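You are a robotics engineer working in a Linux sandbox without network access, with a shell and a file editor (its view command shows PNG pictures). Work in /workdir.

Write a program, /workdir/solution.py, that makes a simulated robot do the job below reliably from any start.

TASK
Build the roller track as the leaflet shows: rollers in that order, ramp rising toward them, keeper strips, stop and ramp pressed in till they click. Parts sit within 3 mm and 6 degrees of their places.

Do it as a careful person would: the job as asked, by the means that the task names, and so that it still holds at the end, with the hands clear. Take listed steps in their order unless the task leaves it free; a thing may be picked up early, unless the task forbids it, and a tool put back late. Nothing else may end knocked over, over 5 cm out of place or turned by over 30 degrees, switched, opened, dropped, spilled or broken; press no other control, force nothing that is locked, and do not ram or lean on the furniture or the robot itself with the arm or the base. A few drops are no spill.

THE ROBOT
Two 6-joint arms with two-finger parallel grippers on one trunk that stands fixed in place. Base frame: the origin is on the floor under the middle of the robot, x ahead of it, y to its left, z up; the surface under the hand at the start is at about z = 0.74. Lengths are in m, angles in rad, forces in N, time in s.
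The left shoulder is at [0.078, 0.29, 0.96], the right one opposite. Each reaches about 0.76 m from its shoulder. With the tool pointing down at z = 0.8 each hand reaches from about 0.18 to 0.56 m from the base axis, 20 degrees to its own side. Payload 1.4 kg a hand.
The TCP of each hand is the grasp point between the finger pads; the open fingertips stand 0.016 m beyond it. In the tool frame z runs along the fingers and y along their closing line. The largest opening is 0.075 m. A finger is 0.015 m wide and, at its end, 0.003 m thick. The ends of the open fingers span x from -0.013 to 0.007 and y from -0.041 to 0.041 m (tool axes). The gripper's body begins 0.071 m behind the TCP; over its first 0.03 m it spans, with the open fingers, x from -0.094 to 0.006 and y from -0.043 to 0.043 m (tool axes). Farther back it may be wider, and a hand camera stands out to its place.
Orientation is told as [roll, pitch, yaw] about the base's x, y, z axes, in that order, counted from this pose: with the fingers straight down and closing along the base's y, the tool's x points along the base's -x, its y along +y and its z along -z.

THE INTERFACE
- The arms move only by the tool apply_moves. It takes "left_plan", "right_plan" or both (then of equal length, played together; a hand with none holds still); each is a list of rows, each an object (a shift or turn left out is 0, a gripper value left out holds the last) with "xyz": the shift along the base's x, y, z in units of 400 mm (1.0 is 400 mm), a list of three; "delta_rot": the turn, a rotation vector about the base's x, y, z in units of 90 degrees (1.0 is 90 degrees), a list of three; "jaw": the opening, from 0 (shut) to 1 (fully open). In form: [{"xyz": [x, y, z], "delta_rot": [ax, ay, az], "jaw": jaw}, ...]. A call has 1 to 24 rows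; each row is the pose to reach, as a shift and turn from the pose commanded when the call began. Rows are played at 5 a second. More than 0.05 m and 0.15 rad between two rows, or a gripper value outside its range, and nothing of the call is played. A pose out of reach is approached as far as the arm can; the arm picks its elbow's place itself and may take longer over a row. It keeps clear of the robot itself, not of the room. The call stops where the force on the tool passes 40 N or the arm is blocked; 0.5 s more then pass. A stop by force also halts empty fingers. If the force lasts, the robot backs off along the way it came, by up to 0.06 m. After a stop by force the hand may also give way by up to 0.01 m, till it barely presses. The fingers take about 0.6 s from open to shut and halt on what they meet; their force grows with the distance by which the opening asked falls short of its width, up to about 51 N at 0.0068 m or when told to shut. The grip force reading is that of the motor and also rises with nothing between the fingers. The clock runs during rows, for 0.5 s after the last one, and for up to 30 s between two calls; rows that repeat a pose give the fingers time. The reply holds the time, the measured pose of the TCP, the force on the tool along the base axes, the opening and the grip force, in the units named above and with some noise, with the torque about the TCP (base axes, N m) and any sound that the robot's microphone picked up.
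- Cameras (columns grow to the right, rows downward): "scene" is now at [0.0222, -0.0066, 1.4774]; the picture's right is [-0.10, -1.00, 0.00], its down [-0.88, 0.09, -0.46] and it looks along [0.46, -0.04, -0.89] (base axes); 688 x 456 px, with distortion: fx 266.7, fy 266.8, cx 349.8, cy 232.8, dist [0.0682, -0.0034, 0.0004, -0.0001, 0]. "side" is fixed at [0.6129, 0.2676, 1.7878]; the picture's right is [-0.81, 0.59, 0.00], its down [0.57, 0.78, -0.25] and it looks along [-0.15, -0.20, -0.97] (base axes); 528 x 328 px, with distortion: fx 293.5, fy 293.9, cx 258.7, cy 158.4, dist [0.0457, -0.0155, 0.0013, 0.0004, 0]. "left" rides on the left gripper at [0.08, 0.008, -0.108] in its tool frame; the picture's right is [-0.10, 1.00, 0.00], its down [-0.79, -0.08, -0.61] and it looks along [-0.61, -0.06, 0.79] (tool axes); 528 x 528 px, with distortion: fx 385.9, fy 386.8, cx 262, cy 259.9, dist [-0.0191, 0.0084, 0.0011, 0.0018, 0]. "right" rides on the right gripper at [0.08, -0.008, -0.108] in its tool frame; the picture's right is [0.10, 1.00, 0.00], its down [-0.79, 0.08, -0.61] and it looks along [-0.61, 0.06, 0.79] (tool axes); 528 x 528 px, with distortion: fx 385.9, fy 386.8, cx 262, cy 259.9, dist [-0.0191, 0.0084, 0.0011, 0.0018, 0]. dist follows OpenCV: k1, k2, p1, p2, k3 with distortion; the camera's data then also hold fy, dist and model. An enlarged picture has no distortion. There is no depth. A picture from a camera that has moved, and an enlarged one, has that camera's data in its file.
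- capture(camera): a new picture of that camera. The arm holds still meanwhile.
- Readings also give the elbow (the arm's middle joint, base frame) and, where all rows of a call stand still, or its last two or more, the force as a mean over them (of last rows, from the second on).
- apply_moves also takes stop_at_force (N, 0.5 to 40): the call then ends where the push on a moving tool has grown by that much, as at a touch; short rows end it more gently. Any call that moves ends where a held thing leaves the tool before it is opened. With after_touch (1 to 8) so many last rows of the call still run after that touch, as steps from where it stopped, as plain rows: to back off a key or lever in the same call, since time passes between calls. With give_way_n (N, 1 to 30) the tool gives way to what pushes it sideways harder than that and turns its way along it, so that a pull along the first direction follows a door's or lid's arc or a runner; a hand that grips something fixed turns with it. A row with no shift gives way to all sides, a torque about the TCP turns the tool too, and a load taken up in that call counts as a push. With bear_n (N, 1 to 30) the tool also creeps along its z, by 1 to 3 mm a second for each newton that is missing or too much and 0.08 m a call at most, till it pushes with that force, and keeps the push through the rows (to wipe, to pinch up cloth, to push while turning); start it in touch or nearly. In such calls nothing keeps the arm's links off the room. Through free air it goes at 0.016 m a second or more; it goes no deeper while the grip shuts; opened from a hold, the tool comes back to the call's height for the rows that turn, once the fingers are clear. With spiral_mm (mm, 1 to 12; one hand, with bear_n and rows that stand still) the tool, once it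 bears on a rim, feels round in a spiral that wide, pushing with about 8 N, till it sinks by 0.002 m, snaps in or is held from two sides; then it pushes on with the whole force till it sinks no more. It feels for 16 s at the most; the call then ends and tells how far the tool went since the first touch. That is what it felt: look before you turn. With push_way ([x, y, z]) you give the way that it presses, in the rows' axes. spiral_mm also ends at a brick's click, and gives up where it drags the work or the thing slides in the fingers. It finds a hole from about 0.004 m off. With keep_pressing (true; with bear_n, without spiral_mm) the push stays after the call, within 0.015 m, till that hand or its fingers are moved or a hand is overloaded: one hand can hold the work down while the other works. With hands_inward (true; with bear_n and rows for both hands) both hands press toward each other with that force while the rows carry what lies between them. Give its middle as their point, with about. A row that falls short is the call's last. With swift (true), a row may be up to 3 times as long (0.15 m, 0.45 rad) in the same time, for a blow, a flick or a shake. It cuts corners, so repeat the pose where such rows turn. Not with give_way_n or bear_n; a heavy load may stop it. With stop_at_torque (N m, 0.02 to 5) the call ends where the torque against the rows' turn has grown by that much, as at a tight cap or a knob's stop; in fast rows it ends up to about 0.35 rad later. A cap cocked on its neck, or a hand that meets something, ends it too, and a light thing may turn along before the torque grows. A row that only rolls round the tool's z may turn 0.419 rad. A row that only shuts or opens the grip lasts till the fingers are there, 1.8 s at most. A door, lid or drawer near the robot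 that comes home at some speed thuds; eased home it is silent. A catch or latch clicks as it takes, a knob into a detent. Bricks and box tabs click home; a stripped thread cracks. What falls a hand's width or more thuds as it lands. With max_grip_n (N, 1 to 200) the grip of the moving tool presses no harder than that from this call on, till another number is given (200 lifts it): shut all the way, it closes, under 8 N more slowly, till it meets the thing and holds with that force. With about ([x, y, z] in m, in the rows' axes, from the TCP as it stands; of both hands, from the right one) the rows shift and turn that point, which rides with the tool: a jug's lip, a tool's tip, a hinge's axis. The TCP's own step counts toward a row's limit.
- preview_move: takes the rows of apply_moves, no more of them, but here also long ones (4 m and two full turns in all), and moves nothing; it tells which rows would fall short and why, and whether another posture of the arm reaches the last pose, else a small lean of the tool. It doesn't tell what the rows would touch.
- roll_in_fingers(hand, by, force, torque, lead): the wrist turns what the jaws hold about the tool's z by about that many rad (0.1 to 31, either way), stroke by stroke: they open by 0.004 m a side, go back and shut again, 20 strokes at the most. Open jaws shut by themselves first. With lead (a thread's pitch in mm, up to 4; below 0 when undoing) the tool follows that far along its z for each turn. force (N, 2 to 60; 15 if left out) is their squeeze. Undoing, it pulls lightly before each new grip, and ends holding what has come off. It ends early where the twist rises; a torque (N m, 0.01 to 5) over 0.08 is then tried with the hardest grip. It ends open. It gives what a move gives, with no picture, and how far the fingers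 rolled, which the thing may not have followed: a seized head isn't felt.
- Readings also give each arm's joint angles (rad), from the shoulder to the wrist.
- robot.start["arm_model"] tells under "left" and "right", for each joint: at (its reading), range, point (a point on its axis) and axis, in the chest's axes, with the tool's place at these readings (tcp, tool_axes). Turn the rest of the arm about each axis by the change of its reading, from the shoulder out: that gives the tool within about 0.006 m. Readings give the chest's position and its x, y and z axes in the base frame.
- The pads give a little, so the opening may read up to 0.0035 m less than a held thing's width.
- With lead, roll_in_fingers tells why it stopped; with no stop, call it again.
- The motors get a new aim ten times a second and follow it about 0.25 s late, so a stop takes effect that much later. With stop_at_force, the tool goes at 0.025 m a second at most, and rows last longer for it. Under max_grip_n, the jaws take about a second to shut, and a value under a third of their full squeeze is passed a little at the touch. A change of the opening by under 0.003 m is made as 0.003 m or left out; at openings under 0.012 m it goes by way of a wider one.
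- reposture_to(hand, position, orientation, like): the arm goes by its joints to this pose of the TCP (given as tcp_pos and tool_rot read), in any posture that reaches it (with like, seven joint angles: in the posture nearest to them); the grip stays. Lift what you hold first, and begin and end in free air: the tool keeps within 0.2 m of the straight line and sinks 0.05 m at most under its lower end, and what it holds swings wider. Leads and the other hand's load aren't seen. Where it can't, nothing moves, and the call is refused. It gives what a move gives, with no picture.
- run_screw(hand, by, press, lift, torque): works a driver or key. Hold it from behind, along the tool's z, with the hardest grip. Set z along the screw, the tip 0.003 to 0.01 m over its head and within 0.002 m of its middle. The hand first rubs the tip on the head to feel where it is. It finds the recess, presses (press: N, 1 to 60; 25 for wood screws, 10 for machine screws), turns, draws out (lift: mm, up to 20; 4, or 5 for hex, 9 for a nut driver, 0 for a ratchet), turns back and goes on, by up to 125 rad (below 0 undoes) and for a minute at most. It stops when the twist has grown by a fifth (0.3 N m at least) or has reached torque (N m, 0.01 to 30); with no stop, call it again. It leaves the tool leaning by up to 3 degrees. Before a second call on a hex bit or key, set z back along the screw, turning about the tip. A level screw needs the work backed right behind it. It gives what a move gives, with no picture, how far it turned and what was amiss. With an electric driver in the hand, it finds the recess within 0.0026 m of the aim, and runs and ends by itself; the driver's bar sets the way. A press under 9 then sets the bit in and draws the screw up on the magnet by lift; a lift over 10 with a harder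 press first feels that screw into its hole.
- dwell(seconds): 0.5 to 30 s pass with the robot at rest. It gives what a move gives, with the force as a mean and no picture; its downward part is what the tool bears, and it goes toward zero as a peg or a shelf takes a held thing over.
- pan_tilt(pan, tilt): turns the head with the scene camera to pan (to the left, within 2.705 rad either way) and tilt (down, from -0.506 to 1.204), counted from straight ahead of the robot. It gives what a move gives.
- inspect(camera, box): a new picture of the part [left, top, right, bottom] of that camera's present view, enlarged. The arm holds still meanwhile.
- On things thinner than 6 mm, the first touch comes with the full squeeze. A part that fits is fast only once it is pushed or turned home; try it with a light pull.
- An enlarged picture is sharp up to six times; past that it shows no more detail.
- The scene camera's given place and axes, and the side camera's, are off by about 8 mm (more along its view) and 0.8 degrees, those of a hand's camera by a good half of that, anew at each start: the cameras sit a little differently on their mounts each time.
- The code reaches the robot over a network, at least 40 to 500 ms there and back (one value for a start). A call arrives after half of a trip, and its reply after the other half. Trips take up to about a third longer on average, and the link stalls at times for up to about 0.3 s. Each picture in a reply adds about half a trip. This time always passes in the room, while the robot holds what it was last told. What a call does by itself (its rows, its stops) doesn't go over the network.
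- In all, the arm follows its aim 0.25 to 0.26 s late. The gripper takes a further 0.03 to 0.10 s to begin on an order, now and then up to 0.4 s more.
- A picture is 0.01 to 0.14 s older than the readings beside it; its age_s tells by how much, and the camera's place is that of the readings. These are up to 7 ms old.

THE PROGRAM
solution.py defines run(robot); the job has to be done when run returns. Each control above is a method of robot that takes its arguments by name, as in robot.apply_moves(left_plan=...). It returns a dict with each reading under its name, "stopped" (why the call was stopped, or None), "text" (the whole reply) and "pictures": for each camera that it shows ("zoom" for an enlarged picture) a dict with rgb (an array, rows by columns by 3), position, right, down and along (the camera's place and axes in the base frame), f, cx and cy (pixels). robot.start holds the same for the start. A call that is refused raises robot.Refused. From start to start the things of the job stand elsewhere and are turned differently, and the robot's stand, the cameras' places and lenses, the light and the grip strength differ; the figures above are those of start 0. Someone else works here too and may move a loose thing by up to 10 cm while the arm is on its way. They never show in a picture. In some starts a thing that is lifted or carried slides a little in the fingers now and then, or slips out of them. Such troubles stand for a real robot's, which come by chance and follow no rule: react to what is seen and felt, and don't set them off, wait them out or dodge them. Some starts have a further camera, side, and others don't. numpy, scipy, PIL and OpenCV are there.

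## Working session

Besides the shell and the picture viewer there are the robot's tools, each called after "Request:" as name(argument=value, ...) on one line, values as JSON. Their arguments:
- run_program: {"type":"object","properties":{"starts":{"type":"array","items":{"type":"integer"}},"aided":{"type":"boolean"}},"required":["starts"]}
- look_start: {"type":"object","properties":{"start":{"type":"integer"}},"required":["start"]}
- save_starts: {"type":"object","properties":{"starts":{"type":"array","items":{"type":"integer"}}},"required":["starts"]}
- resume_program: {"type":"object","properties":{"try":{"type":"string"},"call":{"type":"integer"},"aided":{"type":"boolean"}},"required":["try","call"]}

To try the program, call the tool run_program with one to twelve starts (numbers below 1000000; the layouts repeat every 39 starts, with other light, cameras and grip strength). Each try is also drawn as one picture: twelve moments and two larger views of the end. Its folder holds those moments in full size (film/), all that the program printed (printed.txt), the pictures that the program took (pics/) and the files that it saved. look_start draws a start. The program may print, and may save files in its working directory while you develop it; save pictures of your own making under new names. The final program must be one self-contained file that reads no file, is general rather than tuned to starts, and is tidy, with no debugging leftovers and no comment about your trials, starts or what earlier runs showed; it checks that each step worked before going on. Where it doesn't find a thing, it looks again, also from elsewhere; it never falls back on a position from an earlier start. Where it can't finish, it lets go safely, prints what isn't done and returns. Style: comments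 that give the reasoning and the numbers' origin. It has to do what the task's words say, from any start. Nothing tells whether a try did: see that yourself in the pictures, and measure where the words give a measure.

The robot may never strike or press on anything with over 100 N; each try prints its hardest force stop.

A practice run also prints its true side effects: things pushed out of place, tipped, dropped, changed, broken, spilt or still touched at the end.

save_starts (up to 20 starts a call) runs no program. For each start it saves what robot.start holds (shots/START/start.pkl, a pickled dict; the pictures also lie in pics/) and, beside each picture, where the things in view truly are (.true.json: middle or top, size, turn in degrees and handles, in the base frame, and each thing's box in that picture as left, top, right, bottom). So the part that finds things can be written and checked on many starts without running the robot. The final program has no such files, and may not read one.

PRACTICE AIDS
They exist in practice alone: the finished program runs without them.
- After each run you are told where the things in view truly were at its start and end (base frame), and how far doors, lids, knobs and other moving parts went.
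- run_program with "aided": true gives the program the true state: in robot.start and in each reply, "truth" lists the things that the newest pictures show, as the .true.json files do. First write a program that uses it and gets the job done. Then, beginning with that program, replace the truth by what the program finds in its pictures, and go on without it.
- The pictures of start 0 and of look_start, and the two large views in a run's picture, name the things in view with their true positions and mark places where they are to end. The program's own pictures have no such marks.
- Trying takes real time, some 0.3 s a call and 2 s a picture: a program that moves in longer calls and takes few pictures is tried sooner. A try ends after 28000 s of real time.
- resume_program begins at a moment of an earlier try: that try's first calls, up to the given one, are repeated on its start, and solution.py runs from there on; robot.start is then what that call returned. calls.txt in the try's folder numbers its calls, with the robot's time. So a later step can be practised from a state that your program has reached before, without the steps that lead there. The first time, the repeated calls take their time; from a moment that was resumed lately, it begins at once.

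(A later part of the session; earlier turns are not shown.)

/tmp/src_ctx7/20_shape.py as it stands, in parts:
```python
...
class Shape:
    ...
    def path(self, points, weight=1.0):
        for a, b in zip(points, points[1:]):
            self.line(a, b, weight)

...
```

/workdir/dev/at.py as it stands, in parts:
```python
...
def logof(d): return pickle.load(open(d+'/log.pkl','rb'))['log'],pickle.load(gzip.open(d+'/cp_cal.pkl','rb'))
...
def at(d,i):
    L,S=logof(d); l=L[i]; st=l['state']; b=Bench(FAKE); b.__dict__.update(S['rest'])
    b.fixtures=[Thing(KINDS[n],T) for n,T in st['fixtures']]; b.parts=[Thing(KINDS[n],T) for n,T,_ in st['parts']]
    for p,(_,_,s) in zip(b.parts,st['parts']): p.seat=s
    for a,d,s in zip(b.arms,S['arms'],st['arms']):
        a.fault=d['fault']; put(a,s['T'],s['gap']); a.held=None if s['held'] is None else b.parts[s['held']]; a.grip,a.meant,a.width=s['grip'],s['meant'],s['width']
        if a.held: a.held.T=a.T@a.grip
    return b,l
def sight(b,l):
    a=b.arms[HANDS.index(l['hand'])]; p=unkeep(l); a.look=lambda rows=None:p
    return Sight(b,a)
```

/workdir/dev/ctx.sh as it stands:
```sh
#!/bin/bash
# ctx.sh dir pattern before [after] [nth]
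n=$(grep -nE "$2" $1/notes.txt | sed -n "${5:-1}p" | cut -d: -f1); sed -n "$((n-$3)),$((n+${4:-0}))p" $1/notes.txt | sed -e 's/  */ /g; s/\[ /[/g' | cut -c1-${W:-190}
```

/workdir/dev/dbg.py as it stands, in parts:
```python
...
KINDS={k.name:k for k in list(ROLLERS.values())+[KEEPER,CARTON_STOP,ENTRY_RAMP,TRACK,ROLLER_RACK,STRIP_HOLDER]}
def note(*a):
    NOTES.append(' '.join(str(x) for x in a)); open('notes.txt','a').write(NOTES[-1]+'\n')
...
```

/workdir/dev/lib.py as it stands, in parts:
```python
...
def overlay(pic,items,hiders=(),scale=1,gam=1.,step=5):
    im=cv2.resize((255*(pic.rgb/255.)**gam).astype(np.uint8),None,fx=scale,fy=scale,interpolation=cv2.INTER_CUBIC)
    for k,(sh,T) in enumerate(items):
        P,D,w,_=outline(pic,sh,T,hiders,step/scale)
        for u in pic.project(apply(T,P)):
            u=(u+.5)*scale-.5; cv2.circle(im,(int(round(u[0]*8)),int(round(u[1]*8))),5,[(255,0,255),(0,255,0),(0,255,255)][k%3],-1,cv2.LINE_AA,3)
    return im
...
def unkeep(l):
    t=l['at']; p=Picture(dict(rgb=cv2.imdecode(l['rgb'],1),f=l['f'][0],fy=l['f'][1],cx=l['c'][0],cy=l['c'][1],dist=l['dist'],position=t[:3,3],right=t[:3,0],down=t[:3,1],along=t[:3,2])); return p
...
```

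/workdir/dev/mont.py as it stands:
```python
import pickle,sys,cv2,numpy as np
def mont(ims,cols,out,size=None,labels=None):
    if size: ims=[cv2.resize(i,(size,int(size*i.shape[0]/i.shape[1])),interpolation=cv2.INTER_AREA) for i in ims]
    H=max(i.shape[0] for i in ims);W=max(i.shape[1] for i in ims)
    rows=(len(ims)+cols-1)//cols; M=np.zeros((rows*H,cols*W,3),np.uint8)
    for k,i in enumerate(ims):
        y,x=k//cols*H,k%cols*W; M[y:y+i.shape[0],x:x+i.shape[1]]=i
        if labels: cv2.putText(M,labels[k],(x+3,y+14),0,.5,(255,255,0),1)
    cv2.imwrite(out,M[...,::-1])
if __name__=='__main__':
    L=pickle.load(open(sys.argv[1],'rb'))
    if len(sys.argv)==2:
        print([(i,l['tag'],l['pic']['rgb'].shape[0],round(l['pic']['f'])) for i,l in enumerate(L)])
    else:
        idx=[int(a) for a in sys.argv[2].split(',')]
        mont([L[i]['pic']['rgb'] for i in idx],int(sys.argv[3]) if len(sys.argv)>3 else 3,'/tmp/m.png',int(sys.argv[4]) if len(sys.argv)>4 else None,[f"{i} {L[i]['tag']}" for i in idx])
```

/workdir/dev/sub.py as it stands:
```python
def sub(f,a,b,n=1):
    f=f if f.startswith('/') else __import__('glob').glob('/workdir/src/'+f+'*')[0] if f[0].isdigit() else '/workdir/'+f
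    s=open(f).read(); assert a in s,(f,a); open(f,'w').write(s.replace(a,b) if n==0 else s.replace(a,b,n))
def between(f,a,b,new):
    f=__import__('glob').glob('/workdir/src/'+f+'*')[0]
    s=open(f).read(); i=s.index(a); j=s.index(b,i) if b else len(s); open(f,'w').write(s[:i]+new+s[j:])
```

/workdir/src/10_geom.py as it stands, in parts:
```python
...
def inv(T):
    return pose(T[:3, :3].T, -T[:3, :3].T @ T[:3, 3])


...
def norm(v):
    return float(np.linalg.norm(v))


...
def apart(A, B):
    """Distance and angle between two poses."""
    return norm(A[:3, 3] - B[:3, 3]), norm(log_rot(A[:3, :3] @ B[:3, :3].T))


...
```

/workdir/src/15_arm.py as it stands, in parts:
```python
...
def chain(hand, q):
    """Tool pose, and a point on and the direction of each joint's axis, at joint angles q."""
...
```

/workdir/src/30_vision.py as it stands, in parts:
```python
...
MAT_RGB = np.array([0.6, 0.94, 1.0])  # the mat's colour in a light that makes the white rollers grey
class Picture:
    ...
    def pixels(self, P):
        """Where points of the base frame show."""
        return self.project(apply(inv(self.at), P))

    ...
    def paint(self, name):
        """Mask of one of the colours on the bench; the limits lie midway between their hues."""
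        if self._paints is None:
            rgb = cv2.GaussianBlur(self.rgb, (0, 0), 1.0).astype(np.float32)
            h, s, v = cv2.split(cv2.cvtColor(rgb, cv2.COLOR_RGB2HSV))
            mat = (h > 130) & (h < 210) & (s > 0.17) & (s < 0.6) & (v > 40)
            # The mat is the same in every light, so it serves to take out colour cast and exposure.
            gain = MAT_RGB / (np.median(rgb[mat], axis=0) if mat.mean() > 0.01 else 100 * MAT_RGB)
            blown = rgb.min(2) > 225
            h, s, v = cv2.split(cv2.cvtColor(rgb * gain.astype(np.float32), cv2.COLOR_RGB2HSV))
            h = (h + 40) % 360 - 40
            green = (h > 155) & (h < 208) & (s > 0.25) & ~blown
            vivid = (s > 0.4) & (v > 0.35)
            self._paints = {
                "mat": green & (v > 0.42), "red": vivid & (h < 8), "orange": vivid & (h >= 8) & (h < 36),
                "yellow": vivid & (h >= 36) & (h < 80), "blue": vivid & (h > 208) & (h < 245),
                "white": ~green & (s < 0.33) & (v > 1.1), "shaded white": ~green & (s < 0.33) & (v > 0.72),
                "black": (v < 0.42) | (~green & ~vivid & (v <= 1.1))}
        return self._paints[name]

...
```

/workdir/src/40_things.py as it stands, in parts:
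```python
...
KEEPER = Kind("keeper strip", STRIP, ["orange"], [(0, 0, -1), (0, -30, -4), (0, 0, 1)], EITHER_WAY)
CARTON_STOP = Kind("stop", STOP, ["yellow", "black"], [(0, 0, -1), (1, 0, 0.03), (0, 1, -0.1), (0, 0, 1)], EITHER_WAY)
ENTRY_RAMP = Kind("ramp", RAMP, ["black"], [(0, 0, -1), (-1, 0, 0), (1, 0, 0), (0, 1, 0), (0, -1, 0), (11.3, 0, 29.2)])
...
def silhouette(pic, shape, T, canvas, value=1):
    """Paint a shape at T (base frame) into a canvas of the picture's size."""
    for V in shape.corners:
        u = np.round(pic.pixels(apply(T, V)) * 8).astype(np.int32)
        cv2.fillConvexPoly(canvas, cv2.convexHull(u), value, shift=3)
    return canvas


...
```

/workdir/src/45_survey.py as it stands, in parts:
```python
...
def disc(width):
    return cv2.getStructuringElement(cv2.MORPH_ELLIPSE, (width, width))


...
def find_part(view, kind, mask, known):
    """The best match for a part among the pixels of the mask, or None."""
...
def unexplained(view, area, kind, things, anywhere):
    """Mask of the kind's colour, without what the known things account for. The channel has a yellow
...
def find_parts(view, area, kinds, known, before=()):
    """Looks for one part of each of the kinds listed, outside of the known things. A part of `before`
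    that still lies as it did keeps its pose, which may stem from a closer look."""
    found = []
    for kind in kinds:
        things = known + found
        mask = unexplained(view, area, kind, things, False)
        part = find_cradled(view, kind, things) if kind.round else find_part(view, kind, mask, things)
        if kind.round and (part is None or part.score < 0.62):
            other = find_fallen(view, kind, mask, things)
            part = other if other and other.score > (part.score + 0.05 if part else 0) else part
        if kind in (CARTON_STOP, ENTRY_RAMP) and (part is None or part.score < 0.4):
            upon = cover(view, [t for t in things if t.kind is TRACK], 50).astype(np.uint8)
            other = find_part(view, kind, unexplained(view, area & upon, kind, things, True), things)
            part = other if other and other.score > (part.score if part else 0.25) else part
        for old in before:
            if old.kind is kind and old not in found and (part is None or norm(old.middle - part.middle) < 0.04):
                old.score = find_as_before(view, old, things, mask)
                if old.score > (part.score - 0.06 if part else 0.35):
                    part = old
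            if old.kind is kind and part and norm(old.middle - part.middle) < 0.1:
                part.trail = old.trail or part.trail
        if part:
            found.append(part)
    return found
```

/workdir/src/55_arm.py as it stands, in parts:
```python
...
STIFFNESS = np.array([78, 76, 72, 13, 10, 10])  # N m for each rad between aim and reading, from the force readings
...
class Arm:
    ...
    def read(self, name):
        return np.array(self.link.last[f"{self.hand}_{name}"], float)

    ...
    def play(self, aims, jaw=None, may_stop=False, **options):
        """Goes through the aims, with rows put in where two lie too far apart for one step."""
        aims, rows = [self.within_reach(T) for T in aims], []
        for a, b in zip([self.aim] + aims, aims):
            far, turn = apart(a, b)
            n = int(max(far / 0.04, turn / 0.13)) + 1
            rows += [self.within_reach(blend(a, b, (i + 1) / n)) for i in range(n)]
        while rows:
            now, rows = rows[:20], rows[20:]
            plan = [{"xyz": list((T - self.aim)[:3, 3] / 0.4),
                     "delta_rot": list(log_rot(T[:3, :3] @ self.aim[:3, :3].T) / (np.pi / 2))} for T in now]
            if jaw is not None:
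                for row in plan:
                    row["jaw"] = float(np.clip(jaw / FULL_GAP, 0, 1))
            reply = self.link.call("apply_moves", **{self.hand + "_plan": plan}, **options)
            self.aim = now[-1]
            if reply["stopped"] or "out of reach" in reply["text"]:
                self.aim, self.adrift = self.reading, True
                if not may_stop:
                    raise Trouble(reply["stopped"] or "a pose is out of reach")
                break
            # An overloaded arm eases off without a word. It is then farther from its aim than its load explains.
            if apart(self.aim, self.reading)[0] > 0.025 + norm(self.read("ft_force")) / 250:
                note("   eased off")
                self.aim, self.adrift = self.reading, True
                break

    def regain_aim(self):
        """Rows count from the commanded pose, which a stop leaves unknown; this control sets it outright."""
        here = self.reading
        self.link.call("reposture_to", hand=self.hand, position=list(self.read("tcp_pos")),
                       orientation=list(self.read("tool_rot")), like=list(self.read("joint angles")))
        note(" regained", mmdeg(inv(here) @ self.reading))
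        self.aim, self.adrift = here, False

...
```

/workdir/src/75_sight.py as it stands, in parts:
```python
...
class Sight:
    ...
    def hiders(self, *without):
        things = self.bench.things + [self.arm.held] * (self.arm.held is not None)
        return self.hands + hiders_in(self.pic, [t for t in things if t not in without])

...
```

```bash
cd /workdir; grep -nE "parts|review|view call" runs/039_start27/notes.txt | head -12 | sed -e 's/ //g' | cut -c1-330; sed -n 1,40p dev/lib.py | cut -c1-220; cat dev/show.py | cut -c1-250
```

```text
2:parts[('kee',0.76),('kee',0.83),('kee',0.6),('kee',0.84),('blu',0.82),('red',0.77),('red',0.63),('whi',0.8),('whi',0.78),('whi',0.71),('whi',0.7),('whi',0.69),('sto',0.35),('ram',0.93)]
3:#0viewcall15
57:review[('kee',0.78),('kee',0.68),('kee',0.86),('kee',0.87),('blu',0.81),('red',0.77),('red',0.61),('whi',0.78),('whi',0.78),('whi',0.73),('whi',0.72),('whi',0.71),('sto',0.34),('ram',0.94)]
58:#25viewcall131
134:review[('blu*',0.81),('red*',0.61),('kee',0.77),('kee',0.86),('kee',0.68),('kee',0.88),('red',0.77),('whi',0.78),('whi',0.75),('whi',0.74),('whi',0.74),('whi',0.69),('sto',0.38),('ram',0.94)]
135:#40viewcall229
148:review[('blu*',0.81),('red*',0.61),('kee',0.77),('kee',0.68),('kee',0.85),('kee',0.88),('red',0.78),('whi',0.78),('whi',0.75),('whi',0.71),('whi',0.71),('whi',0.73),('sto+',0.26),('ram',0.94)]
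149:#43viewcall257
172:review[('blu*',0.81),('red*',0.61),('red*',0.78),('kee',0.77),('kee',0.86),('kee',0.64),('kee',0.88),('whi',0.79),('whi',0.77),('whi',0.73),('whi',0.72),('whi',0.73),('ram',0.94)]
173:#48viewcall291
285:review[('blu*',0.81),('red*',0.61),('red*',0.78),('whi*',0.79),('whi*',0.77),('whi*',0.73),('whi*',0.72),('whi*',0.73),('kee',0.78),('kee',0.69),('kee',0.86),('kee',0.88),('sto',0.42),('ram',0.94)]
286:#71viewcall433
import glob,pickle,sys,json
sys.path.insert(0,'/workdir/dev')
for _f in sorted(glob.glob('/workdir/src/*.py')): exec(compile(open(_f).read(),_f,'exec'))
from mont import mont
np.set_printoptions(precision=4,suppress=True,linewidth=170)
def overlay(pic,items,hiders=(),scale=1,gam=1.,step=5):
    im=cv2.resize((255*(pic.rgb/255.)**gam).astype(np.uint8),None,fx=scale,fy=scale,interpolation=cv2.INTER_CUBIC)
    for k,(sh,T) in enumerate(items):
        P,D,w,_=outline(pic,sh,T,hiders,step/scale)
        for u in pic.project(apply(T,P)):
            u=(u+.5)*scale-.5; cv2.circle(im,(int(round(u[0]*8)),int(round(u[1]*8))),5,[(255,0,255),(0,255,0),(0,255,255)][k%3],-1,cv2.LINE_AA,3)
    return im
def loadpic(f):
    p=json.load(open(f+'.json')); p['rgb']=cv2.imread(f+'.png')[...,::-1].copy(); return p
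def lastrun(s): return sorted(glob.glob(f'/workdir/runs/*_start{s}'))[-1]
def unkeep(l):
    t=l['at']; p=Picture(dict(rgb=cv2.imdecode(l['rgb'],1),f=l['f'][0],fy=l['f'][1],cx=l['c'][0],cy=l['c'][1],dist=l['dist'],position=t[:3,3],right=t[:3,0],down=t[:3,1],along=t[:3,2])); return p
KINDS={k.name:k for k in list(ROLLERS.values())+[KEEPER,CARTON_STOP,ENTRY_RAMP,TRACK,ROLLER_RACK,STRIP_HOLDER]}
# show.py start|dir [tags/indices] [cols] [size]: kept pictures with their 'items' overlaid
exec(open('/workdir/dev/lib.py').read())
d=sys.argv[1] if '/' in sys.argv[1] else lastrun(sys.argv[1]); D=pickle.load(open(d+'/log.pkl','rb')); L=D['log']
if len(sys.argv)==2: print(' '.join(f"{i}:{l['tag']}" for i,l in enumerate(L))); sys.exit()
idx=[]
for a in sys.argv[2].split(','):
    if ':' in a: x,y=a.split(':'); idx+=list(range(len(L)))[int(x or 0):int(y) if y else None]
    elif a.lstrip('-').isdigit(): idx.append(int(a)%len(L))
    else: idx+=[i for i,l in enumerate(L) if l['tag'].startswith(a)]
ims=[]; size=int(sys.argv[4]) if len(sys.argv)>4 else 528
for i in idx:
    l=L[i]; p=unkeep(l); items=[(KINDS[n].shape,inv(p.at)@T) for n,T in l.get('items',[])]
    hid=[]
    if l.get('mount') is not None: g=make_gripper(l['gap']); del g.planes[-1]; hid=[(g,inv(l['mount']),0)]
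    ims.append(overlay(p,items,hid,scale=size/p.size[0],gam=.75,step=6))
mont(ims,int(sys.argv[3]) if len(sys.argv)>3 else 3,'/tmp/m.png',None,[f"{i} {L[i]['tag']}" for i in idx])
```

```bash
cd /workdir; cat > /tmp/t2.py <<'E'
exec(open('/workdir/dev/at.py').read())
b,l=at('/workdir/runs/039_start27',25)
v=unkeep(l)
u=v.pixels(np.array([0.33,0.03,0.75])).astype(int)
sl=np.s_[u[1]-130:u[1]+130,u[0]-200:u[0]+200]
im=overlay(v,[(t.shape,inv(v.at)@t.T) for t in b.parts if t.kind is CARTON_STOP],step=3)
things=[t for t in b.things if t.kind not in (CARTON_STOP,ENTRY_RAMP)]
m=unexplained(v,b.area,CARTON_STOP,things,False)
pm=v.paint('yellow')
im2=np.dstack([m*255,pm*255,b.area*100]).astype(np.uint8)
out=np.hstack([im[sl],im2[sl]]); cv2.imwrite('/tmp/m.png',cv2.resize(out,None,fx=1.5,fy=1.5)[...,::-1])
p=find_part(v,CARTON_STOP,m,things); print(p and (p.middle,p.score))
E
python3 /tmp/t2.py
```

```text
None
```

View /tmp/m.png

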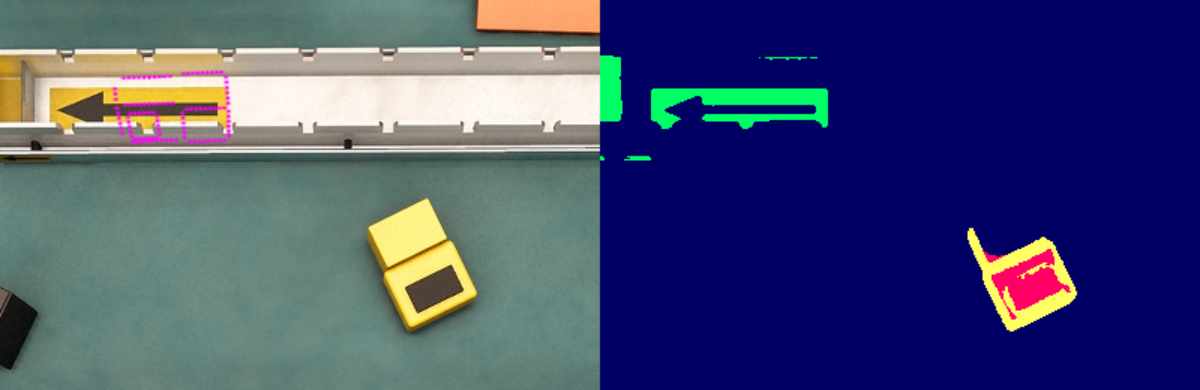

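```bash
cd /workdir; cat >> /tmp/t2.py <<'E'
rgb = cv2.GaussianBlur(v.rgb, (0, 0), 1.0).astype(np.float32)
h, s, vv = cv2.split(cv2.cvtColor(rgb, cv2.COLOR_RGB2HSV))
mat = (h > 130) & (h < 210) & (s > 0.17) & (s < 0.6) & (vv > 40)
gain = MAT_RGB / np.median(rgb[mat], axis=0); print(gain*100,np.median(rgb[mat], axis=0))
H=cv2.cvtColor(rgb * gain.astype(np.float32), cv2.COLOR_RGB2HSV)
for x,y in ((405,235),(410,310),(440,258),(180,98),(400,105),(540,12),(435,290)):
    r,c=int(y/1.5)+u[1]-130,int(x/1.5)+u[0]-200
    print(rgb[r,c],H[r,c])
E
python3 /tmp/t2.py; cat dev/t_survey.py | cut -c1-260
```

```text
None
[0.6522 0.7402 0.8403] [ 92. 127. 119.]
[254. 242. 134.] [72.1473  0.3713  1.7912]
[254. 238. 126.] [68.9693  0.3989  1.7616]
[254. 241. 131.] [71.1803  0.3829  1.7838]
[243. 202.  48.] [55.4463  0.7455  1.5848]
[252. 243. 234.] [211.1799   0.1642   1.9664]
[253. 167. 111.] [25.3719  0.4347  1.65  ]
[79. 66. 57.] [15.755   0.0703  0.5152]
exec(open('/workdir/dev/layouts.py').read().split("if __name__")[0])
ALL=[KEEPER]*4+[ROLLERS['blue']]+[ROLLERS['red']]*2+[ROLLERS['white']]*5+[CARTON_STOP,ENTRY_RAMP]
NM={'track channel':'channel','plain roller':'white roller','brake roller':'red roller','entry roller':'blue roller','keeper strip':'keeper strip','carton stop':'stop','entry ramp':'ramp'}
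ims=[]
for s in [int(a) for a in sys.argv[1:]]:
    L=pickle.load(open(f'runs/009_start{s}/log.pkl','rb')); t0=time.time()
    view=top_view([Picture(l['pic']) for l in L[:7]]); area,cards=bench_area(view); t1=time.time()
    fx=find_fixtures(view,area); t2=time.time(); parts=find_parts(view,area,ALL,fx); t3=time.time()
    print('== start',s,'t %.1f %.1f %.1f'%(t1-t0,t2-t1,t3-t2),'cards',len(cards),'fix',[(round(float(t.score),2)) for t in fx],'parts',len(parts))
    tr=[t for t in things(s) if t['name'] in NM]; pairs=[]
    for t in [fx[0]]+parts:
        c=[u for u in tr if NM[u['name']]==t.kind.name]
        if c:
            u=min(c,key=lambda u:norm(t.middle-u['centre']))
            if norm(t.middle-u['centre'])<.05: pairs.append((t,u)); continue
        print('   unmatched',t.kind.name,t.middle,round(t.score,2))
    A=np.array([t.middle for t,u in pairs]);B=np.array([u['centre'] for t,u in pairs]); a=(A-A.mean(0))[:,:2]@[1,1j]; b=(B-B.mean(0))[:,:2]@[1,1j]; ang=np.angle((b*a.conj()).sum())
    E=(A-A.mean(0))@rot_z(ang).T-(B-B.mean(0)); E[:,2]=A[:,2]-B[:,2]
    for (t,u),e in zip(pairs,E):
        tilt=np.degrees(np.arccos(t.T[2,2])); 
        if norm(e)>.0022 or t.score<.4 or (not t.kind.round and abs(tilt-u['tilt'])>3): print('   %-13s sc %.2f err'%(t.kind.name,t.score),np.round(e*1e3,1),'tilt %.0f/%d'%(tilt,u['tilt']),'xaxis',np.round(t.T[:3,0],2),'yaw %.0f/%d'%(np.degrees(heading(t.T[:3,
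    im=overlay(view,[(t.shape,inv(view.at)@t.T) for t in fx+parts],gam=.7,step=4); im[area==0]//=2; ims.append(im[:,150:1450])
mont(ims,2 if len(ims)>2 else 1,'/tmp/m.png',800 if len(ims)>2 else None)
```

```bash
cd /workdir; cat > dev/t_paint.py <<'E'
# colour statistics of the parts' upper faces in the overviews
exec(open('/workdir/dev/at.py').read())
import os
for d in sorted(glob.glob('/workdir/runs/03[589]_start*')):
    if not os.path.exists(d+'/log.pkl'): continue
    L=pickle.load(open(d+'/log.pkl','rb'))['log']; views=[l for l in L if l['tag']=='view']
    l=views[1]; v=unkeep(l); st=l['state']
    rgb = cv2.GaussianBlur(v.rgb, (0, 0), 1.0).astype(np.float32)
    h, s0, vv = cv2.split(cv2.cvtColor(rgb, cv2.COLOR_RGB2HSV))
    mat = (h > 130) & (h < 210) & (s0 > 0.17) & (s0 < 0.6) & (vv > 40)
    gain = MAT_RGB / np.median(rgb[mat], axis=0)
    H,S,V=cv2.split(cv2.cvtColor(rgb * gain.astype(np.float32), cv2.COLOR_RGB2HSV)); H=(H+40)%360-40
    out=d[-11:].replace('_start',' ').ljust(7)
    for name in ('stop','keeper strip','white roller','red roller','blue roller'):
        m=np.zeros(S.shape,np.uint8)
        for n,T,_ in st['parts']:
            if n==name: silhouette(v,KINDS[n].shape,T,m)
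        m=cv2.erode(m,disc(7))>0
        m&=V>np.percentile(V[m],70) if m.any() else False
        if m.any(): out+=' | %s h%3.0f s%.2f raw%.2f top%3.0f'%(name[:2],np.median(H[m]),np.percentile(S[m],90 if name[0]=='w' else 10),np.percentile(s0[m],90 if name[0]=='w' else 10),np.median(vv[m]))
    print(out)
E
python3 dev/t_paint.py
```

```text
035 10  | st h 55 s0.67 raw0.73 top247 | ke h 25 s0.77 raw0.81 top246 | wh h198 s0.09 raw0.12 top246 | re h  3 s0.73 raw0.77 top216 | bl h221 s0.63 raw0.56 top184
035 11  | st h 55 s0.67 raw0.76 top245 | ke h 25 s0.75 raw0.82 top244 | wh h210 s0.10 raw0.19 top245 | re h  3 s0.75 raw0.82 top214 | bl h222 s0.61 raw0.48 top177
035 13  | st h 58 s0.68 raw0.70 top253 | ke h 26 s0.72 raw0.74 top252 | wh h209 s0.09 raw0.02 top255 | re h  3 s0.71 raw0.74 top224 | bl h220 s0.58 raw0.54 top233
035 14  | st h 60 s0.61 raw0.70 top230 | ke h 26 s0.75 raw0.81 top227 | wh h202 s0.15 raw0.14 top229 | re h  4 s0.74 raw0.80 top206 | bl h222 s0.62 raw0.50 top172
035 15  | st h 55 s0.67 raw0.75 top254 | ke h 25 s0.77 raw0.82 top252 | wh h208 s0.13 raw0.17 top253 | re h  3 s0.75 raw0.81 top214 | bl h223 s0.61 raw0.48 top190
035 17  | st h 56 s0.75 raw0.78 top230 | ke h 25 s0.70 raw0.74 top230 | wh h210 s0.11 raw0.05 top231 | re h  3 s0.74 raw0.78 top201 | bl h221 s0.58 raw0.51 top198
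035 36  | st h 50 s0.79 raw0.79 top205 | ke h 21 s0.65 raw0.64 top204 | wh h  1 s0.03 raw0.02 top210 | re h  2 s0.75 raw0.74 top177 | bl h222 s0.57 raw0.57 top186
/035 4  | ke h 24 s0.56 raw0.64 top255 | wh h195 s0.10 raw0.11 top254 | re h  3 s0.72 raw0.77 top224 | bl h221 s0.62 raw0.54 top195
/035 5  | st h 57 s0.66 raw0.73 top241 | ke h 26 s0.77 raw0.82 top240 | wh h202 s0.14 raw0.12 top241 | re h  3 s0.74 raw0.79 top213 | bl h222 s0.60 raw0.49 top189
/035 6  | st h 61 s0.51 raw0.58 top255 | ke h 26 s0.69 raw0.74 top254 | wh h208 s0.12 raw0.06 top255 | re h  3 s0.68 raw0.73 top234 | bl h220 s0.61 raw0.54 top213
/035 7  | st h 64 s0.48 raw0.49 top251 | ke h 29 s0.55 raw0.57 top250 | wh h187 s0.08 raw0.02 top255 | re h  2 s0.61 raw0.63 top239 | bl h217 s0.56 raw0.53 top248
/035 9  | st h 56 s0.72 raw0.77 top181 | ke h 26 s0.80 raw0.84 top180 | wh h213 s0.16 raw0.09 top181 | re h  3 s0.75 raw0.80 top162 | bl h223 s0.60 raw0.50 top149
/038 1  | st h 52 s0.69 raw0.73 top230 | ke h 25 s0.81 raw0.84 top226 | wh h235 s0.06 raw0.13 top229 | re h  3 s0.74 raw0.78 top198 | bl h222 s0.60 raw0.53 top175
038 12  | st h 57 s0.74 raw0.80 top228 | ke h 26 s0.76 raw0.81 top227 | wh h208 s0.13 raw0.14 top228 | re h  3 s0.71 raw0.78 top204 | bl h222 s0.62 raw0.51 top170
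038 16  | st h 52 s0.79 raw0.81 top247 | ke h 25 s0.78 raw0.81 top248 | wh h207 s0.08 raw0.08 top250 | re h  3 s0.74 raw0.78 top214 | bl h222 s0.61 raw0.56 top207
038 18  | st h 67 s0.54 raw0.56 top255 | ke h 28 s0.69 raw0.72 top255 | wh h198 s0.10 raw0.00 top255 | re h  2 s0.70 raw0.73 top249 | bl h220 s0.59 raw0.54 top243
038 19  | st h 55 s0.70 raw0.74 top238 | ke h 25 s0.68 raw0.73 top240 | wh h204 s0.11 raw0.05 top243 | re h  3 s0.73 raw0.76 top214 | bl h221 s0.58 raw0.51 top209
/038 2  | st h 53 s0.79 raw0.81 top244 | ke h 22 s0.62 raw0.67 top247 | wh h196 s0.09 raw0.08 top246 | re h  3 s0.75 raw0.78 top213 | bl h222 s0.60 raw0.55 top199
038 20  | st h 58 s0.55 raw0.64 top234 | ke h 25 s0.70 raw0.75 top231 | wh h215 s0.14 raw0.08 top234 | re h  3 s0.70 raw0.76 top211 | bl h222 s0.61 raw0.52 top188
038 21  | st h 53 s0.68 raw0.72 top250 | ke h 23 s0.76 raw0.79 top247 | wh h210 s0.06 raw0.11 top249 | re h  3 s0.74 raw0.77 top213 | bl h222 s0.59 raw0.53 top201
038 23  | st h 58 s0.52 raw0.57 top245 | ke h 27 s0.66 raw0.69 top243 | wh h217 s0.11 raw0.02 top249 | re h  3 s0.67 raw0.71 top225 | bl h220 s0.62 raw0.58 top214
/038 3  | st h 54 s0.68 raw0.71 top225 | ke h 24 s0.71 raw0.74 top222 | wh h186 s0.05 raw0.06 top222 | re h  2 s0.73 raw0.75 top193 | bl h221 s0.62 raw0.59 top180
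/038 8  | st h 53 s0.59 raw0.62 top248 | ke h 24 s0.77 raw0.79 top242 | wh h204 s0.03 raw0.08 top243 | re h  3 s0.72 raw0.75 top213 | bl h221 s0.61 raw0.57 top203
/039 0  | st h 55 s0.59 raw0.67 top246 | ke h 24 s0.75 raw0.80 top244 | wh h209 s0.09 raw0.13 top244 | re h  3 s0.73 raw0.78 top213 | bl h222 s0.61 raw0.52 top191
039 22  | st h 54 s0.69 raw0.73 top226 | ke h 24 s0.78 raw0.80 top224 | wh h214 s0.06 raw0.08 top224 | re h  3 s0.75 raw0.77 top192 | bl h222 s0.61 raw0.56 top187
039 24  | st h 54 s0.81 raw0.83 top244 | ke h 24 s0.79 raw0.81 top242 | wh h204 s0.07 raw0.07 top243 | re h  3 s0.72 raw0.75 top210 | bl h221 s0.62 raw0.58 top196
039 26  | st h 54 s0.66 raw0.71 top242 | ke h 25 s0.77 raw0.80 top240 | wh h209 s0.07 raw0.10 top239 | re h  3 s0.74 raw0.77 top210 | bl h221 s0.65 raw0.59 top190
039 27  | st h201 s0.11 raw0.06 top247 | ke h 28 s0.42 raw0.55 top255 | wh h208 s0.20 raw0.06 top254 | re h  3 s0.67 raw0.75 top242 | bl h220 s0.59 raw0.48 top220
039 28  | st h 54 s0.74 raw0.75 top255 | ke h 22 s0.56 raw0.58 top254 | wh h160 s0.04 raw0.03 top254 | re h  2 s0.71 raw0.72 top222 | bl h221 s0.60 raw0.58 top219
039 29  | st h 65 s0.49 raw0.59 top250 | ke h 27 s0.65 raw0.73 top248 | wh h201 s0.16 raw0.11 top250 | re h  4 s0.69 raw0.77 top232 | bl h220 s0.57 raw0.43 top202
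039 30  | st h 65 s0.54 raw0.62 top251 | ke h 28 s0.63 raw0.70 top249 | wh h209 s0.19 raw0.04 top254 | re h  3 s0.68 raw0.74 top234 | bl h221 s0.59 raw0.49 top217
039 31  | st h 58 s0.72 raw0.78 top246 | ke h 26 s0.69 raw0.76 top245 | wh h203 s0.15 raw0.09 top247 | re h  3 s0.73 raw0.79 top221 | bl h221 s0.60 raw0.49 top204
039 32  | st h 61 s0.54 raw0.60 top255 | ke h 26 s0.71 raw0.75 top255 | wh h224 s0.14 raw0.03 top255 | re h  3 s0.69 raw0.74 top232 | bl h221 s0.60 raw0.54 top223
```

```bash
cd /workdir; python3 - <<'E'
exec(open('dev/sub.py').read())
sub('30','''            mat = (h > 130) & (h < 210) & (s > 0.17) & (s < 0.6) & (v > 40)
''','''            mat = (h > 130) & (h < 210) & (s > 0.17) & (s < 0.6) & (v > 40)
            glare = (v > 240) & (s > 0.3)  # overexposure washes a warm colour out, and turns it toward green
''')
sub('30','''            vivid = (s > 0.4) & (v > 0.35)
''','''            vivid = (s > 0.4 - 0.17 * glare) & (v > 0.35)
            pale, amber = ~green & ~vivid & (s < 0.33), 36 + 7 * glare
''')
sub('30','''vivid & (h >= 8) & (h < 36),
                "yellow": vivid & (h >= 36) & (h < 80), "blue": vivid & (h > 208) & (h < 245),
                "white": ~green & (s < 0.33) & (v > 1.1), "shaded white": ~green & (s < 0.33) & (v > 0.72),''',
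'''vivid & (h >= 8) & (h < amber),
                "yellow": vivid & (h >= amber) & (h < 80 + 15 * glare), "blue": vivid & (h > 208) & (h < 245),
                "white": pale & (v > 1.1), "shaded white": pale & (v > 0.72),''')
sub('45','''        if kind in (CARTON_STOP, ENTRY_RAMP) and (part is None or part.score < 0.4):
''','''        # Stop and ramp can have fallen on the channel only once their turn has come.
        due = any(t.kind is KEEPER and t.seat is not None for t in known)
        if due and kind in (CARTON_STOP, ENTRY_RAMP) and (part is None or part.score < 0.4):
''')
E
python3 /tmp/t2.py | head -1; cat > /tmp/t3.py <<'E'
exec(open('/workdir/dev/at.py').read())
ims=[]
for d,i in (('039_start30',75),('039_start30',78),('039_start29',None)):
    L=logof('/workdir/runs/'+d)[0]
    if i is None:
        N=open('/workdir/runs/'+d+'/notes.txt').read().split('\n'); k=[j for j,n in enumerate(N) if 'channel is not' in n][0]; print(*N[k-8:k],sep='\n')
        i=int([n for n in N[:k] if n.strip().startswith('#')][-1].split()[0][1:])
    b,l=at('/workdir/runs/'+d,i); s=sight(b,l); T=dict(l['items'])['channel']
    ims.append(overlay(s.pic,[(b.assembly,inv(s.pic.at)@T)],s.hiders(b.channel,*b.seated),scale=1,step=5)[:400])
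mont(ims,3,'/tmp/m.png',None)
E
python3 /tmp/t3.py
```

```text
(array([ 0.2826, -0.0488,  0.7516]), np.float64(0.7408941575114418))
   touch [-0.6  0.6  0.1] [ 0.3 -0.6  3. ]
   eased off
   press 11 [-4.5  1.2 -2.5] [-0.1 -0.5 12.7]
pressed False 0.1 [([0.501, -0.045, 0.763], 98.0, 0)]
press keeper strip right 0.1 [ 0.  0. -1.]
   eased off
  settle right 0 [18.  11.4 10.7] 5.13
 channel 0.41 [ 0.6 -5.6  0.4  0.   0.5  0. ]
```

View /tmp/m.png

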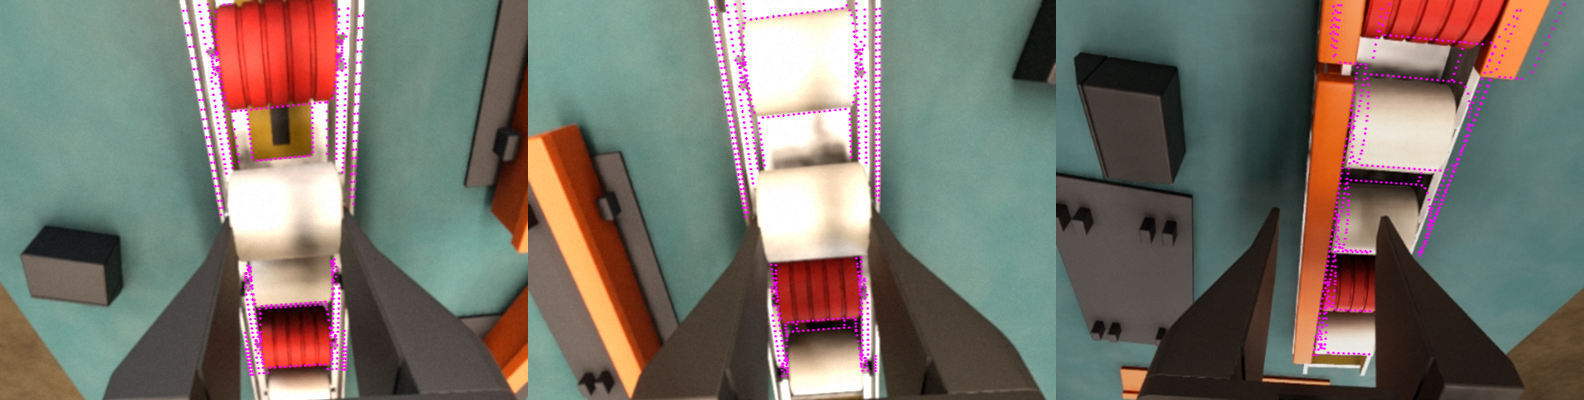

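```bash
cd /workdir; grep -c "eased off" runs/03[5-9]*/notes.txt | grep -v ":0"; for f in runs/03[589]*/notes.txt; do grep -B2 -A5 "eased off" $f | grep -E "eased|press [0-9]|settle|regained|touch|^--" | sed -e 's/  */ /g' | cut -c1-90 | head -12; done | head -70; grep -h "press [0-9]" runs/039*/notes.txt | awk '{print $2}' | sort -n | uniq -c | tr '\n' ' '
```

```text
runs/038_start21/notes.txt:6
runs/038_start23/notes.txt:1
runs/039_start29/notes.txt:2
runs/039_start32/notes.txt:3
 press 24 [ 2. -1.7 -3.5] [-0.5 0.6 22. ]
 eased off
 regained [-0.3 0.5 0.3 0. 0. 0. ]
 settle left 0 [ 0.8 -1.1 1.3] 0.39
--
 press 18 [ 2.3 2.8 -2.3] [-0.7 -1. 17.4]
 eased off
 regained [-0.1 -0.1 0.3 -0.1 0.1 0.1]
 settle right 0 [0.9 0.3 0.3] 0.22
--
 press 18 [ 2.9 -1. -3.8] [-0.5 0.4 16. ]
 eased off
 press 35 [ -2.5 3.5 -10.4] [ 0. -1.4 35.5]
 press 36 [ -2.4 3.6 -10.6] [ 0.5 -1.3 39.2]
 eased off
 regained [-0.1 -0.4 0.2 0. 0. 0. ]
 settle right 0 [ 0.2 -0.7 -0.8] 0.15
 touch [-0.6 0.6 0.1] [ 0.3 -0.6 3. ]
 eased off
 press 11 [-4.5 1.2 -2.5] [-0.1 -0.5 12.7]
 eased off
 settle right 0 [18. 11.4 10.7] 5.13
 press 11 [-2.7 -0.5 -2.7] [-0.3 1.2 14.2]
 eased off
 press 18 [-5.8 1. -6.2] [ 0.7 2.2 21. ]
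 eased off
 eased off
 regained [-0.1 0.2 0.2 -0.1 0. 0.2]
     61 11      54 18       2 23      19 24       3 25 
```

```bash
cd /workdir; W=150 dev/ctx.sh runs/039_start29 "eased off" 7 32 1;  echo; W=150 dev/ctx.sh runs/039_start32 "eased off" 8 12 1; grep -n "eased off" runs/038_start21/notes.txt runs/039_start32/notes.txt; head -3 runs/039_start29/calls.txt | cut -c1-200
```

```text
 #94 sits call 611
SEATED keeper strip t 1177 [([0.502, -0.044, 0.763], 98.0, 0)] [([0.489, -0.151, 0.756], -82.0, 0)]
press keeper strip right 0.1 [0.14 0.01 -0.99]
 settle right 0 [-1.3 -0.6 -0.8] 0.30
 channel 0.69 [0.4 -0.2 0.8 0.8 0.1 0.1]
 settle right 0 [0.2 -0.7 -0.8] 0.15
 touch [-0.6 0.6 0.1] [0.3 -0.6 3. ]
 eased off
 press 11 [-4.5 1.2 -2.5] [-0.1 -0.5 12.7]
pressed False 0.1 [([0.501, -0.045, 0.763], 98.0, 0)]
press keeper strip right 0.1 [0. 0. -1.]
 eased off
 settle right 0 [18. 11.4 10.7] 5.13
 channel 0.41 [0.6 -5.6 0.4 0. 0.5 0. ]
TROUBLE the channel is not where it was
 channel again [0.78 0.79 0.6 0.57] [1.4 -5.4 0. 0. -0. 1.2]
 review [('blu*', 0.73), ('red*', 0.73), ('red*', 0.67), ('whi*', 0.74), ('whi*', 0.77), ('whi*', 0.71), ('whi*', 0.82), ('whi*', 0.65), ('kee*', 0.89
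 #95 view call 636
press keeper strip right 0.1 [0.12 0.07 -0.99]
 settle right 0 [0. 0.8 0.3] 0.28
 channel 0.68 [-1.7 -0.6 1.4 0.2 0.2 0. ]
 settle right 0 [-0.4 -0.3 -1.6] 0.49
 touch [0.4 0.7 -0.4] [0.7 0.9 5.4]
 press 11 [-3.1 0.6 -3.3] [0.8 -0.2 15. ]
 >> 645 apply_moves heard: snap
 press 18 [-6.2 -0.7 -7. ] [-0.4 -0.2 23.2]
pressed True -0.4 [([0.494, -0.046, 0.762], 99.0, 0)]
pick keeper strip left cost 9.9 [0.535 0.192 0.747] w38 tip[60 0 19] dir[-0.5 -0.86 -0.09] lean0
 settle left 0 [-0.5 0.9 1.1] 0.43
 loose keeper strip [0.82 0.42 0.82 0.49] 0.82 [-0.4 -0.2 -0.1] [0.9 -0.3 -1. ] up 15.6
 #96 loose call 655
 settle left 0 [0.8 -0. -0.3] 0.17
 down [-0.8 1.4 12.2] [-5.9 -1.5 12.9] open 58
TROUBLE the fingers met something beside the keeper strip
 channel again [0.79 0.79 0.62 0.59] [1.7 0.5 0. 0. -0. 0. ]
 review [('blu*', 0.73), ('red*', 0.73), ('red*', 0.67), ('whi*', 0.74), ('whi*', 0.77), ('whi*', 0.71), ('whi*', 0.82), ('whi*', 0.65), ('kee*', 0.89
 #97 view call 671
pick keeper strip left cost 10.1 [0.536 0.191 0.746] w38 tip[40 2 19] dir[-0.26 -0.97 0. ] lean0
 settle left 0 [0. 0.3 0.1] 0.09
 loose keeper strip [0.93 0.4 0.93 0.61] 0.93 [-0.1 -0.2 -0. ] [-0.2 0.6 0.1] up 15.5

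SEATED keeper strip t 1374 [([0.501, 0.019, 0.763], 85.0, 0)] [([0.465, -0.081, 0.756], -95.0, 0)]
press keeper strip left 0.1 [0.14 -0.02 -0.99]
 settle left 0 [-0.7 1.3 1.7] 0.44
 channel 0.71 [0.4 -1.7 -0.3 0.3 -0.3 0. ]
 settle left 0 [-0.4 -0.1 0.1] 0.36
 touch [0.2 -0.4 -0.1] [-0.7 0.8 4.2]
 press 11 [-2.7 -0.5 -2.7] [-0.3 1.2 14.2]
 >> 761 apply_moves heard: snap
 eased off
 press 18 [-5.8 1. -6.2] [0.7 2.2 21. ]
pressed True -0.1 [([0.501, 0.02, 0.762], 85.0, 0)]
 eased off
 eased off
 regained [-0.1 0.2 0.2 -0.1 0. 0.2]
 channel again [0.78 0.78 0.57 0.56] [-1.2 -17.6 0. 0. -0. 3.5]
 review [('blu*', 0.83), ('red*', 0.71), ('red*', 0.82), ('whi*', 0.82), ('whi*', 0.8), ('whi*', 0.78), ('whi*', 0.75), ('whi*', 0.72), ('kee*', 0.94)
 #112 view call 773
CHECKPOINT step2 call 774 t 1401.7
pick stop right cost 8.7 [0.339 0.019 0.752] w50 tip[7 0 52] dir[0.97 -0. 0.26] lean0
 settle right 0 [1. -0.4 -0.1] 0.12
 loose stop [0.78 0.36] 0.78 [-0.7 0.9 -0.2] [0.7 1.3 -0.5] up -2.3
runs/038_start21/notes.txt:570:   eased off
runs/038_start21/notes.txt:581:   eased off
runs/038_start21/notes.txt:592:   eased off
runs/038_start21/notes.txt:638:   eased off
runs/038_start21/notes.txt:649:   eased off
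runs/038_start21/notes.txt:661:   eased off
runs/039_start32/notes.txt:547:   eased off
runs/039_start32/notes.txt:550:   eased off
runs/039_start32/notes.txt:551:   eased off
1 1.2 s pan_tilt
2 2.4 s apply_moves
3 7.1 s apply_moves
```

```bash
cd /workdir; python3 - <<'E'
exec(open('dev/sub.py').read())
sub('55','''            # An overloaded arm eases off without a word. It is then farther from its aim than its load explains.
            if apart(self.aim, self.reading)[0] > 0.025 + norm(self.read("ft_force")) / 250:
                note("   eased off")
''','''            if self.eased_off():
                note("   eased off")
''')
sub('55','''    def regain_aim(self):''','''    def eased_off(self):
        """An overloaded arm eases off without a word. Its aim is then not the one that its load bends it away from."""
        T, points, axes = chain(self.hand, self.q)
        loads = np.cross(axes, T[:3, 3] - points) @ self.read("ft_force") + axes @ self.read("torque")
        unbent = chain(self.hand, self.q - loads / STIFFNESS)[0]
        note("   aim", np.round((self.aim - unbent)[:3, 3] * 1e3), "%.0f" % (apart(T, unbent)[0] * 1e3)) if apart(self.aim, unbent)[0] > 0.012 or apart(T, unbent)[0] > 0.05 else 0
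        return apart(self.aim, unbent)[0] > 0.025 + 0.3 * apart(T, unbent)[0]

    def regain_aim(self):''')
E
W=150 dev/ctx.sh runs/039_start32 "slipped" 10 12 1; echo; W=150 dev/ctx.sh runs/039_start30 "slipped" 9 36 1 | grep -v -E "review|again"; echo; W=150 dev/ctx.sh runs/039_start24 "doesn't show" 12 34 1| grep -v -E "review|again"
```

```text
pressed True -0.1 [([0.445, 0.024, 0.762], 85.0, 0)]
pick keeper strip left cost 19.6 [0.703 0.127 0.745] w8 tip[-80 1 34] dir[0.26 -0.74 -0.62] lean0
 settle left 0 [0.4 0.5 1.3] 0.66
 loose keeper strip [0.82 0.42 0.82 0.84] 0.84 [-0.4 0.2 -0.3] [-0.6 -0.9 -1.6] up 7.5
 #83 loose call 530
 settle left 1 [-0. 0.2 0.7] 0.31
 down [-1.3 -0.5 0.4] [-3.5 0.4 4.4] open 16
 gap 7.2 of 8.0 force 56
 held 0.15 gap 7.2 False
 #84 held call 537
TROUBLE the keeper strip slipped
 channel again [0.75 0.75 0.54 0.56] [0.1 -0.8 0. 0. 0. -0.1]
 review [('blu*', 0.83), ('red*', 0.71), ('red*', 0.82), ('whi*', 0.82), ('whi*', 0.8), ('whi*', 0.78), ('whi*', 0.75), ('whi*', 0.72), ('kee*', 0.94)
 #85 view call 549
next air cost 8.0 [0.395 0.005 0.842]
to right w13 tip[52 0 30] dir[-0.17 0. -0.98] lean0
 settle left 0 [0.7 -0.9 3.8] 0.51
 held 0.32 gap 7.2 False
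 #86 held call 554
TROUBLE the keeper strip slipped
 channel again [0.75 0.75 0.53 0.56] [0.1 -0.8 0. 0. 0. -0.1]
 review [('blu*', 0.83), ('red*', 0.71), ('red*', 0.82), ('whi*', 0.82), ('whi*', 0.8), ('whi*', 0.78), ('whi*', 0.75), ('whi*', 0.72), ('kee*', 0.94)
 #87 view call 565

pick keeper strip right cost 12.9 [0.681 -0.058 0.745] w8 tip[40 1 34] dir[-0.26 -0.74 -0.62] lean0
 settle right 0 [-0.2 0.8 -1.7] 0.31
 loose keeper strip [0.88 0.35 0.88 0.91] 0.91 [0.3 0.3 0.3] [-0.1 -1.6 -3.3] up 7.7
 #107 loose call 738
 settle right 2 [-0.3 -0.6 -1.2] 0.14
 down [1.9 1.4 5.2] [-4.7 -2.6 4.1] open 28
 gap 7.0 of 8.0 force 58
 held 0.31 gap 7.0 False
 #108 held call 746
TROUBLE the keeper strip slipped
 #109 view call 758
next goal cost 3.9 [0.398 -0.111 0.748]
 settle right 1 [0.3 0.6 0.6] 0.43
 held 0.76 gap 7.0 [-1.2 0.9 5.3 -19.8 -0.7 -5.9]
 #110 held call 764
 channel 0.77 [0.2 -0.9 -1.8 0.2 0.3 -0.1]
 settle right 1 [0.9 -1.1 1.1] 0.65
 held 0.69 gap 7.0 [-2.7 -2.7 6.1 -8.7 -0.3 -2.4]
 #111 held call 767
 channel 0.78 [-2.7 0.1 -0.9 0. 0.1 -0.2]
 settle right 1 [-0.3 -2.3 -1.5] 0.18
 held 0.83 gap 7.0 [-0.8 -4.8 0.1 -9.3 0.4 -2.7]
 #112 held call 770
 channel 0.76 [-0.3 0.4 -0.6 0.2 0.2 0. ]
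 >> 771 apply_moves right hand out of reach, approached as far as the arm can: row 2 (row 2: the arm would meet the robot's body; short by 0.01 m and 
TROUBLE a pose is out of reach
 #113 view call 783
put away keeper strip [0.36 -0.15 0.779] 0.2
 regained [-0.1 -0.1 -0. 0.1 0.1 -0.2]
 #114 view call 802
pick keeper strip right cost 7.6 [0.343 -0.2 0.749] w38 tip[0 -3 19] dir[0. -1. 0.] lean0
 settle right 0 [2.2 0.1 2.1] 0.38
 loose keeper strip [0.76 0.52 0.8 0.94] 0.94 [-1.6 -5.4 -0.9] [3.4 -2.2 -6. ] up 8.0
 #115 loose call 807
 settle right 1 [-0. -1.1 -0.3] 0.29
 down [-0. 0.7 4.9] [-2.5 -3.6 19. ] open 58
 gap 37.0 of 38.0 force 58
 >> 813 apply_moves stopped in row 6 (right hand): the held thing left the tool; the commanded pose is now the measured one
TROUBLE stopped in row 6 (right hand): the held thing left the tool; the commanded pose is now the measured one
 regained [-0.2 0.2 -0. 0.1 -0.1 0.1]

 held 0.79 gap 13.2 [0.1 0.1 -0.1 15.2 2.5 2.6]
 #65 held call 386
next air cost 17.8 [0.326 0.012 0.847]
to left w8 tip[40 2 34] dir[0. -0.97 -0.26] lean0
 settle right 0 [2.5 2.2 5.5] 1.13
 held 0.74 gap 13.2 [-4.4 0.6 9.6 -19.6 -2.3 -2.8]
 #66 held call 392
 settle left 0 [-0.9 -0.3 -0.9] 0.34
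 held 0.74 gap 13.2 [-2.9 2. 4.3 10. -0.5 1.2]
 #67 held call 397
 offered -0.04 [-0.4 -4.4 -0. -3.6 -0.7 2.9]
 #68 offered call 398
TROUBLE the keeper strip doesn't show to the other hand
 #69 view call 416
next goal cost 0.9 [0.416 -0.051 0.748]
 low travel 0.5 1.53
 settle right 1 [-1. -2.3 0.7] 0.51
 held 0.75 gap 13.2 [0.6 -0.3 -3.3 -3.5 1.5 -0.2]
 #70 held call 422
 channel 0.53 [0.8 0. -0.5 0.3 0.3 0.1]
 settle right 1 [1.2 1.6 2. ] 0.24
 held 0.70 gap 13.0 [7.5 0.9 -12.2 11.1 0.3 1.6]
 #71 held call 425
 channel 0.77 [-0. -0.1 0.7 0.2 -0.1 -0.1]
 settle right 1 [-45.2 -34.4 15.9] 13.99
 held 0.66 gap 13.0 [-0.4 0.1 1.5 0.1 0. -0.1]
 #72 held call 428
 channel 0.74 [0.3 -1.7 -0. -0.8 0.1 -0.1]
 wall [-33.5 -48.5 -7.3] [1.2 0.3 4. ]
 low [-35.5 -47.9 -0.1] [4.8 1.8 6.7]
 slide 5 [-30. -47.1 -0.4] [3.5 0.7 6.7]
 slide 1 [-26.6 -47.2 -0.6] [4.1 0. 7.5]
 slide -3 [-22.7 -47.1 -0.7] [4.2 0.2 6.8]
 slide -7 [-19. -46.8 -0.6] [3.4 -1. 4.8]
 slide -11 [-16. -46.5 -0.6] [4.2 -1.1 5.7]
 slide -15 [-13.9 -46.4 -0.6] [4.3 -1.7 6.1]
 level [-0.9 -46.6 10.7] [3.3 -0.5 6.9]
inserted 0
 channel 0.29 [-1.5 -3. 0.7 -0.1 -0.1 -0.1]
 sits keeper strip [0.15 0.12] [0.5 -1.4 1.2 -0.6 -1.6 -1.1]
 #73 sits call 442
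 loose keeper strip [0.18 0.25 0.17 0.22] 0.25 [1.1 178.2 0.5] [-5.3 -0.1 -0.2] up -88.2
 #74 loose call 442
TROUBLE the keeper strip is not in its seat
```

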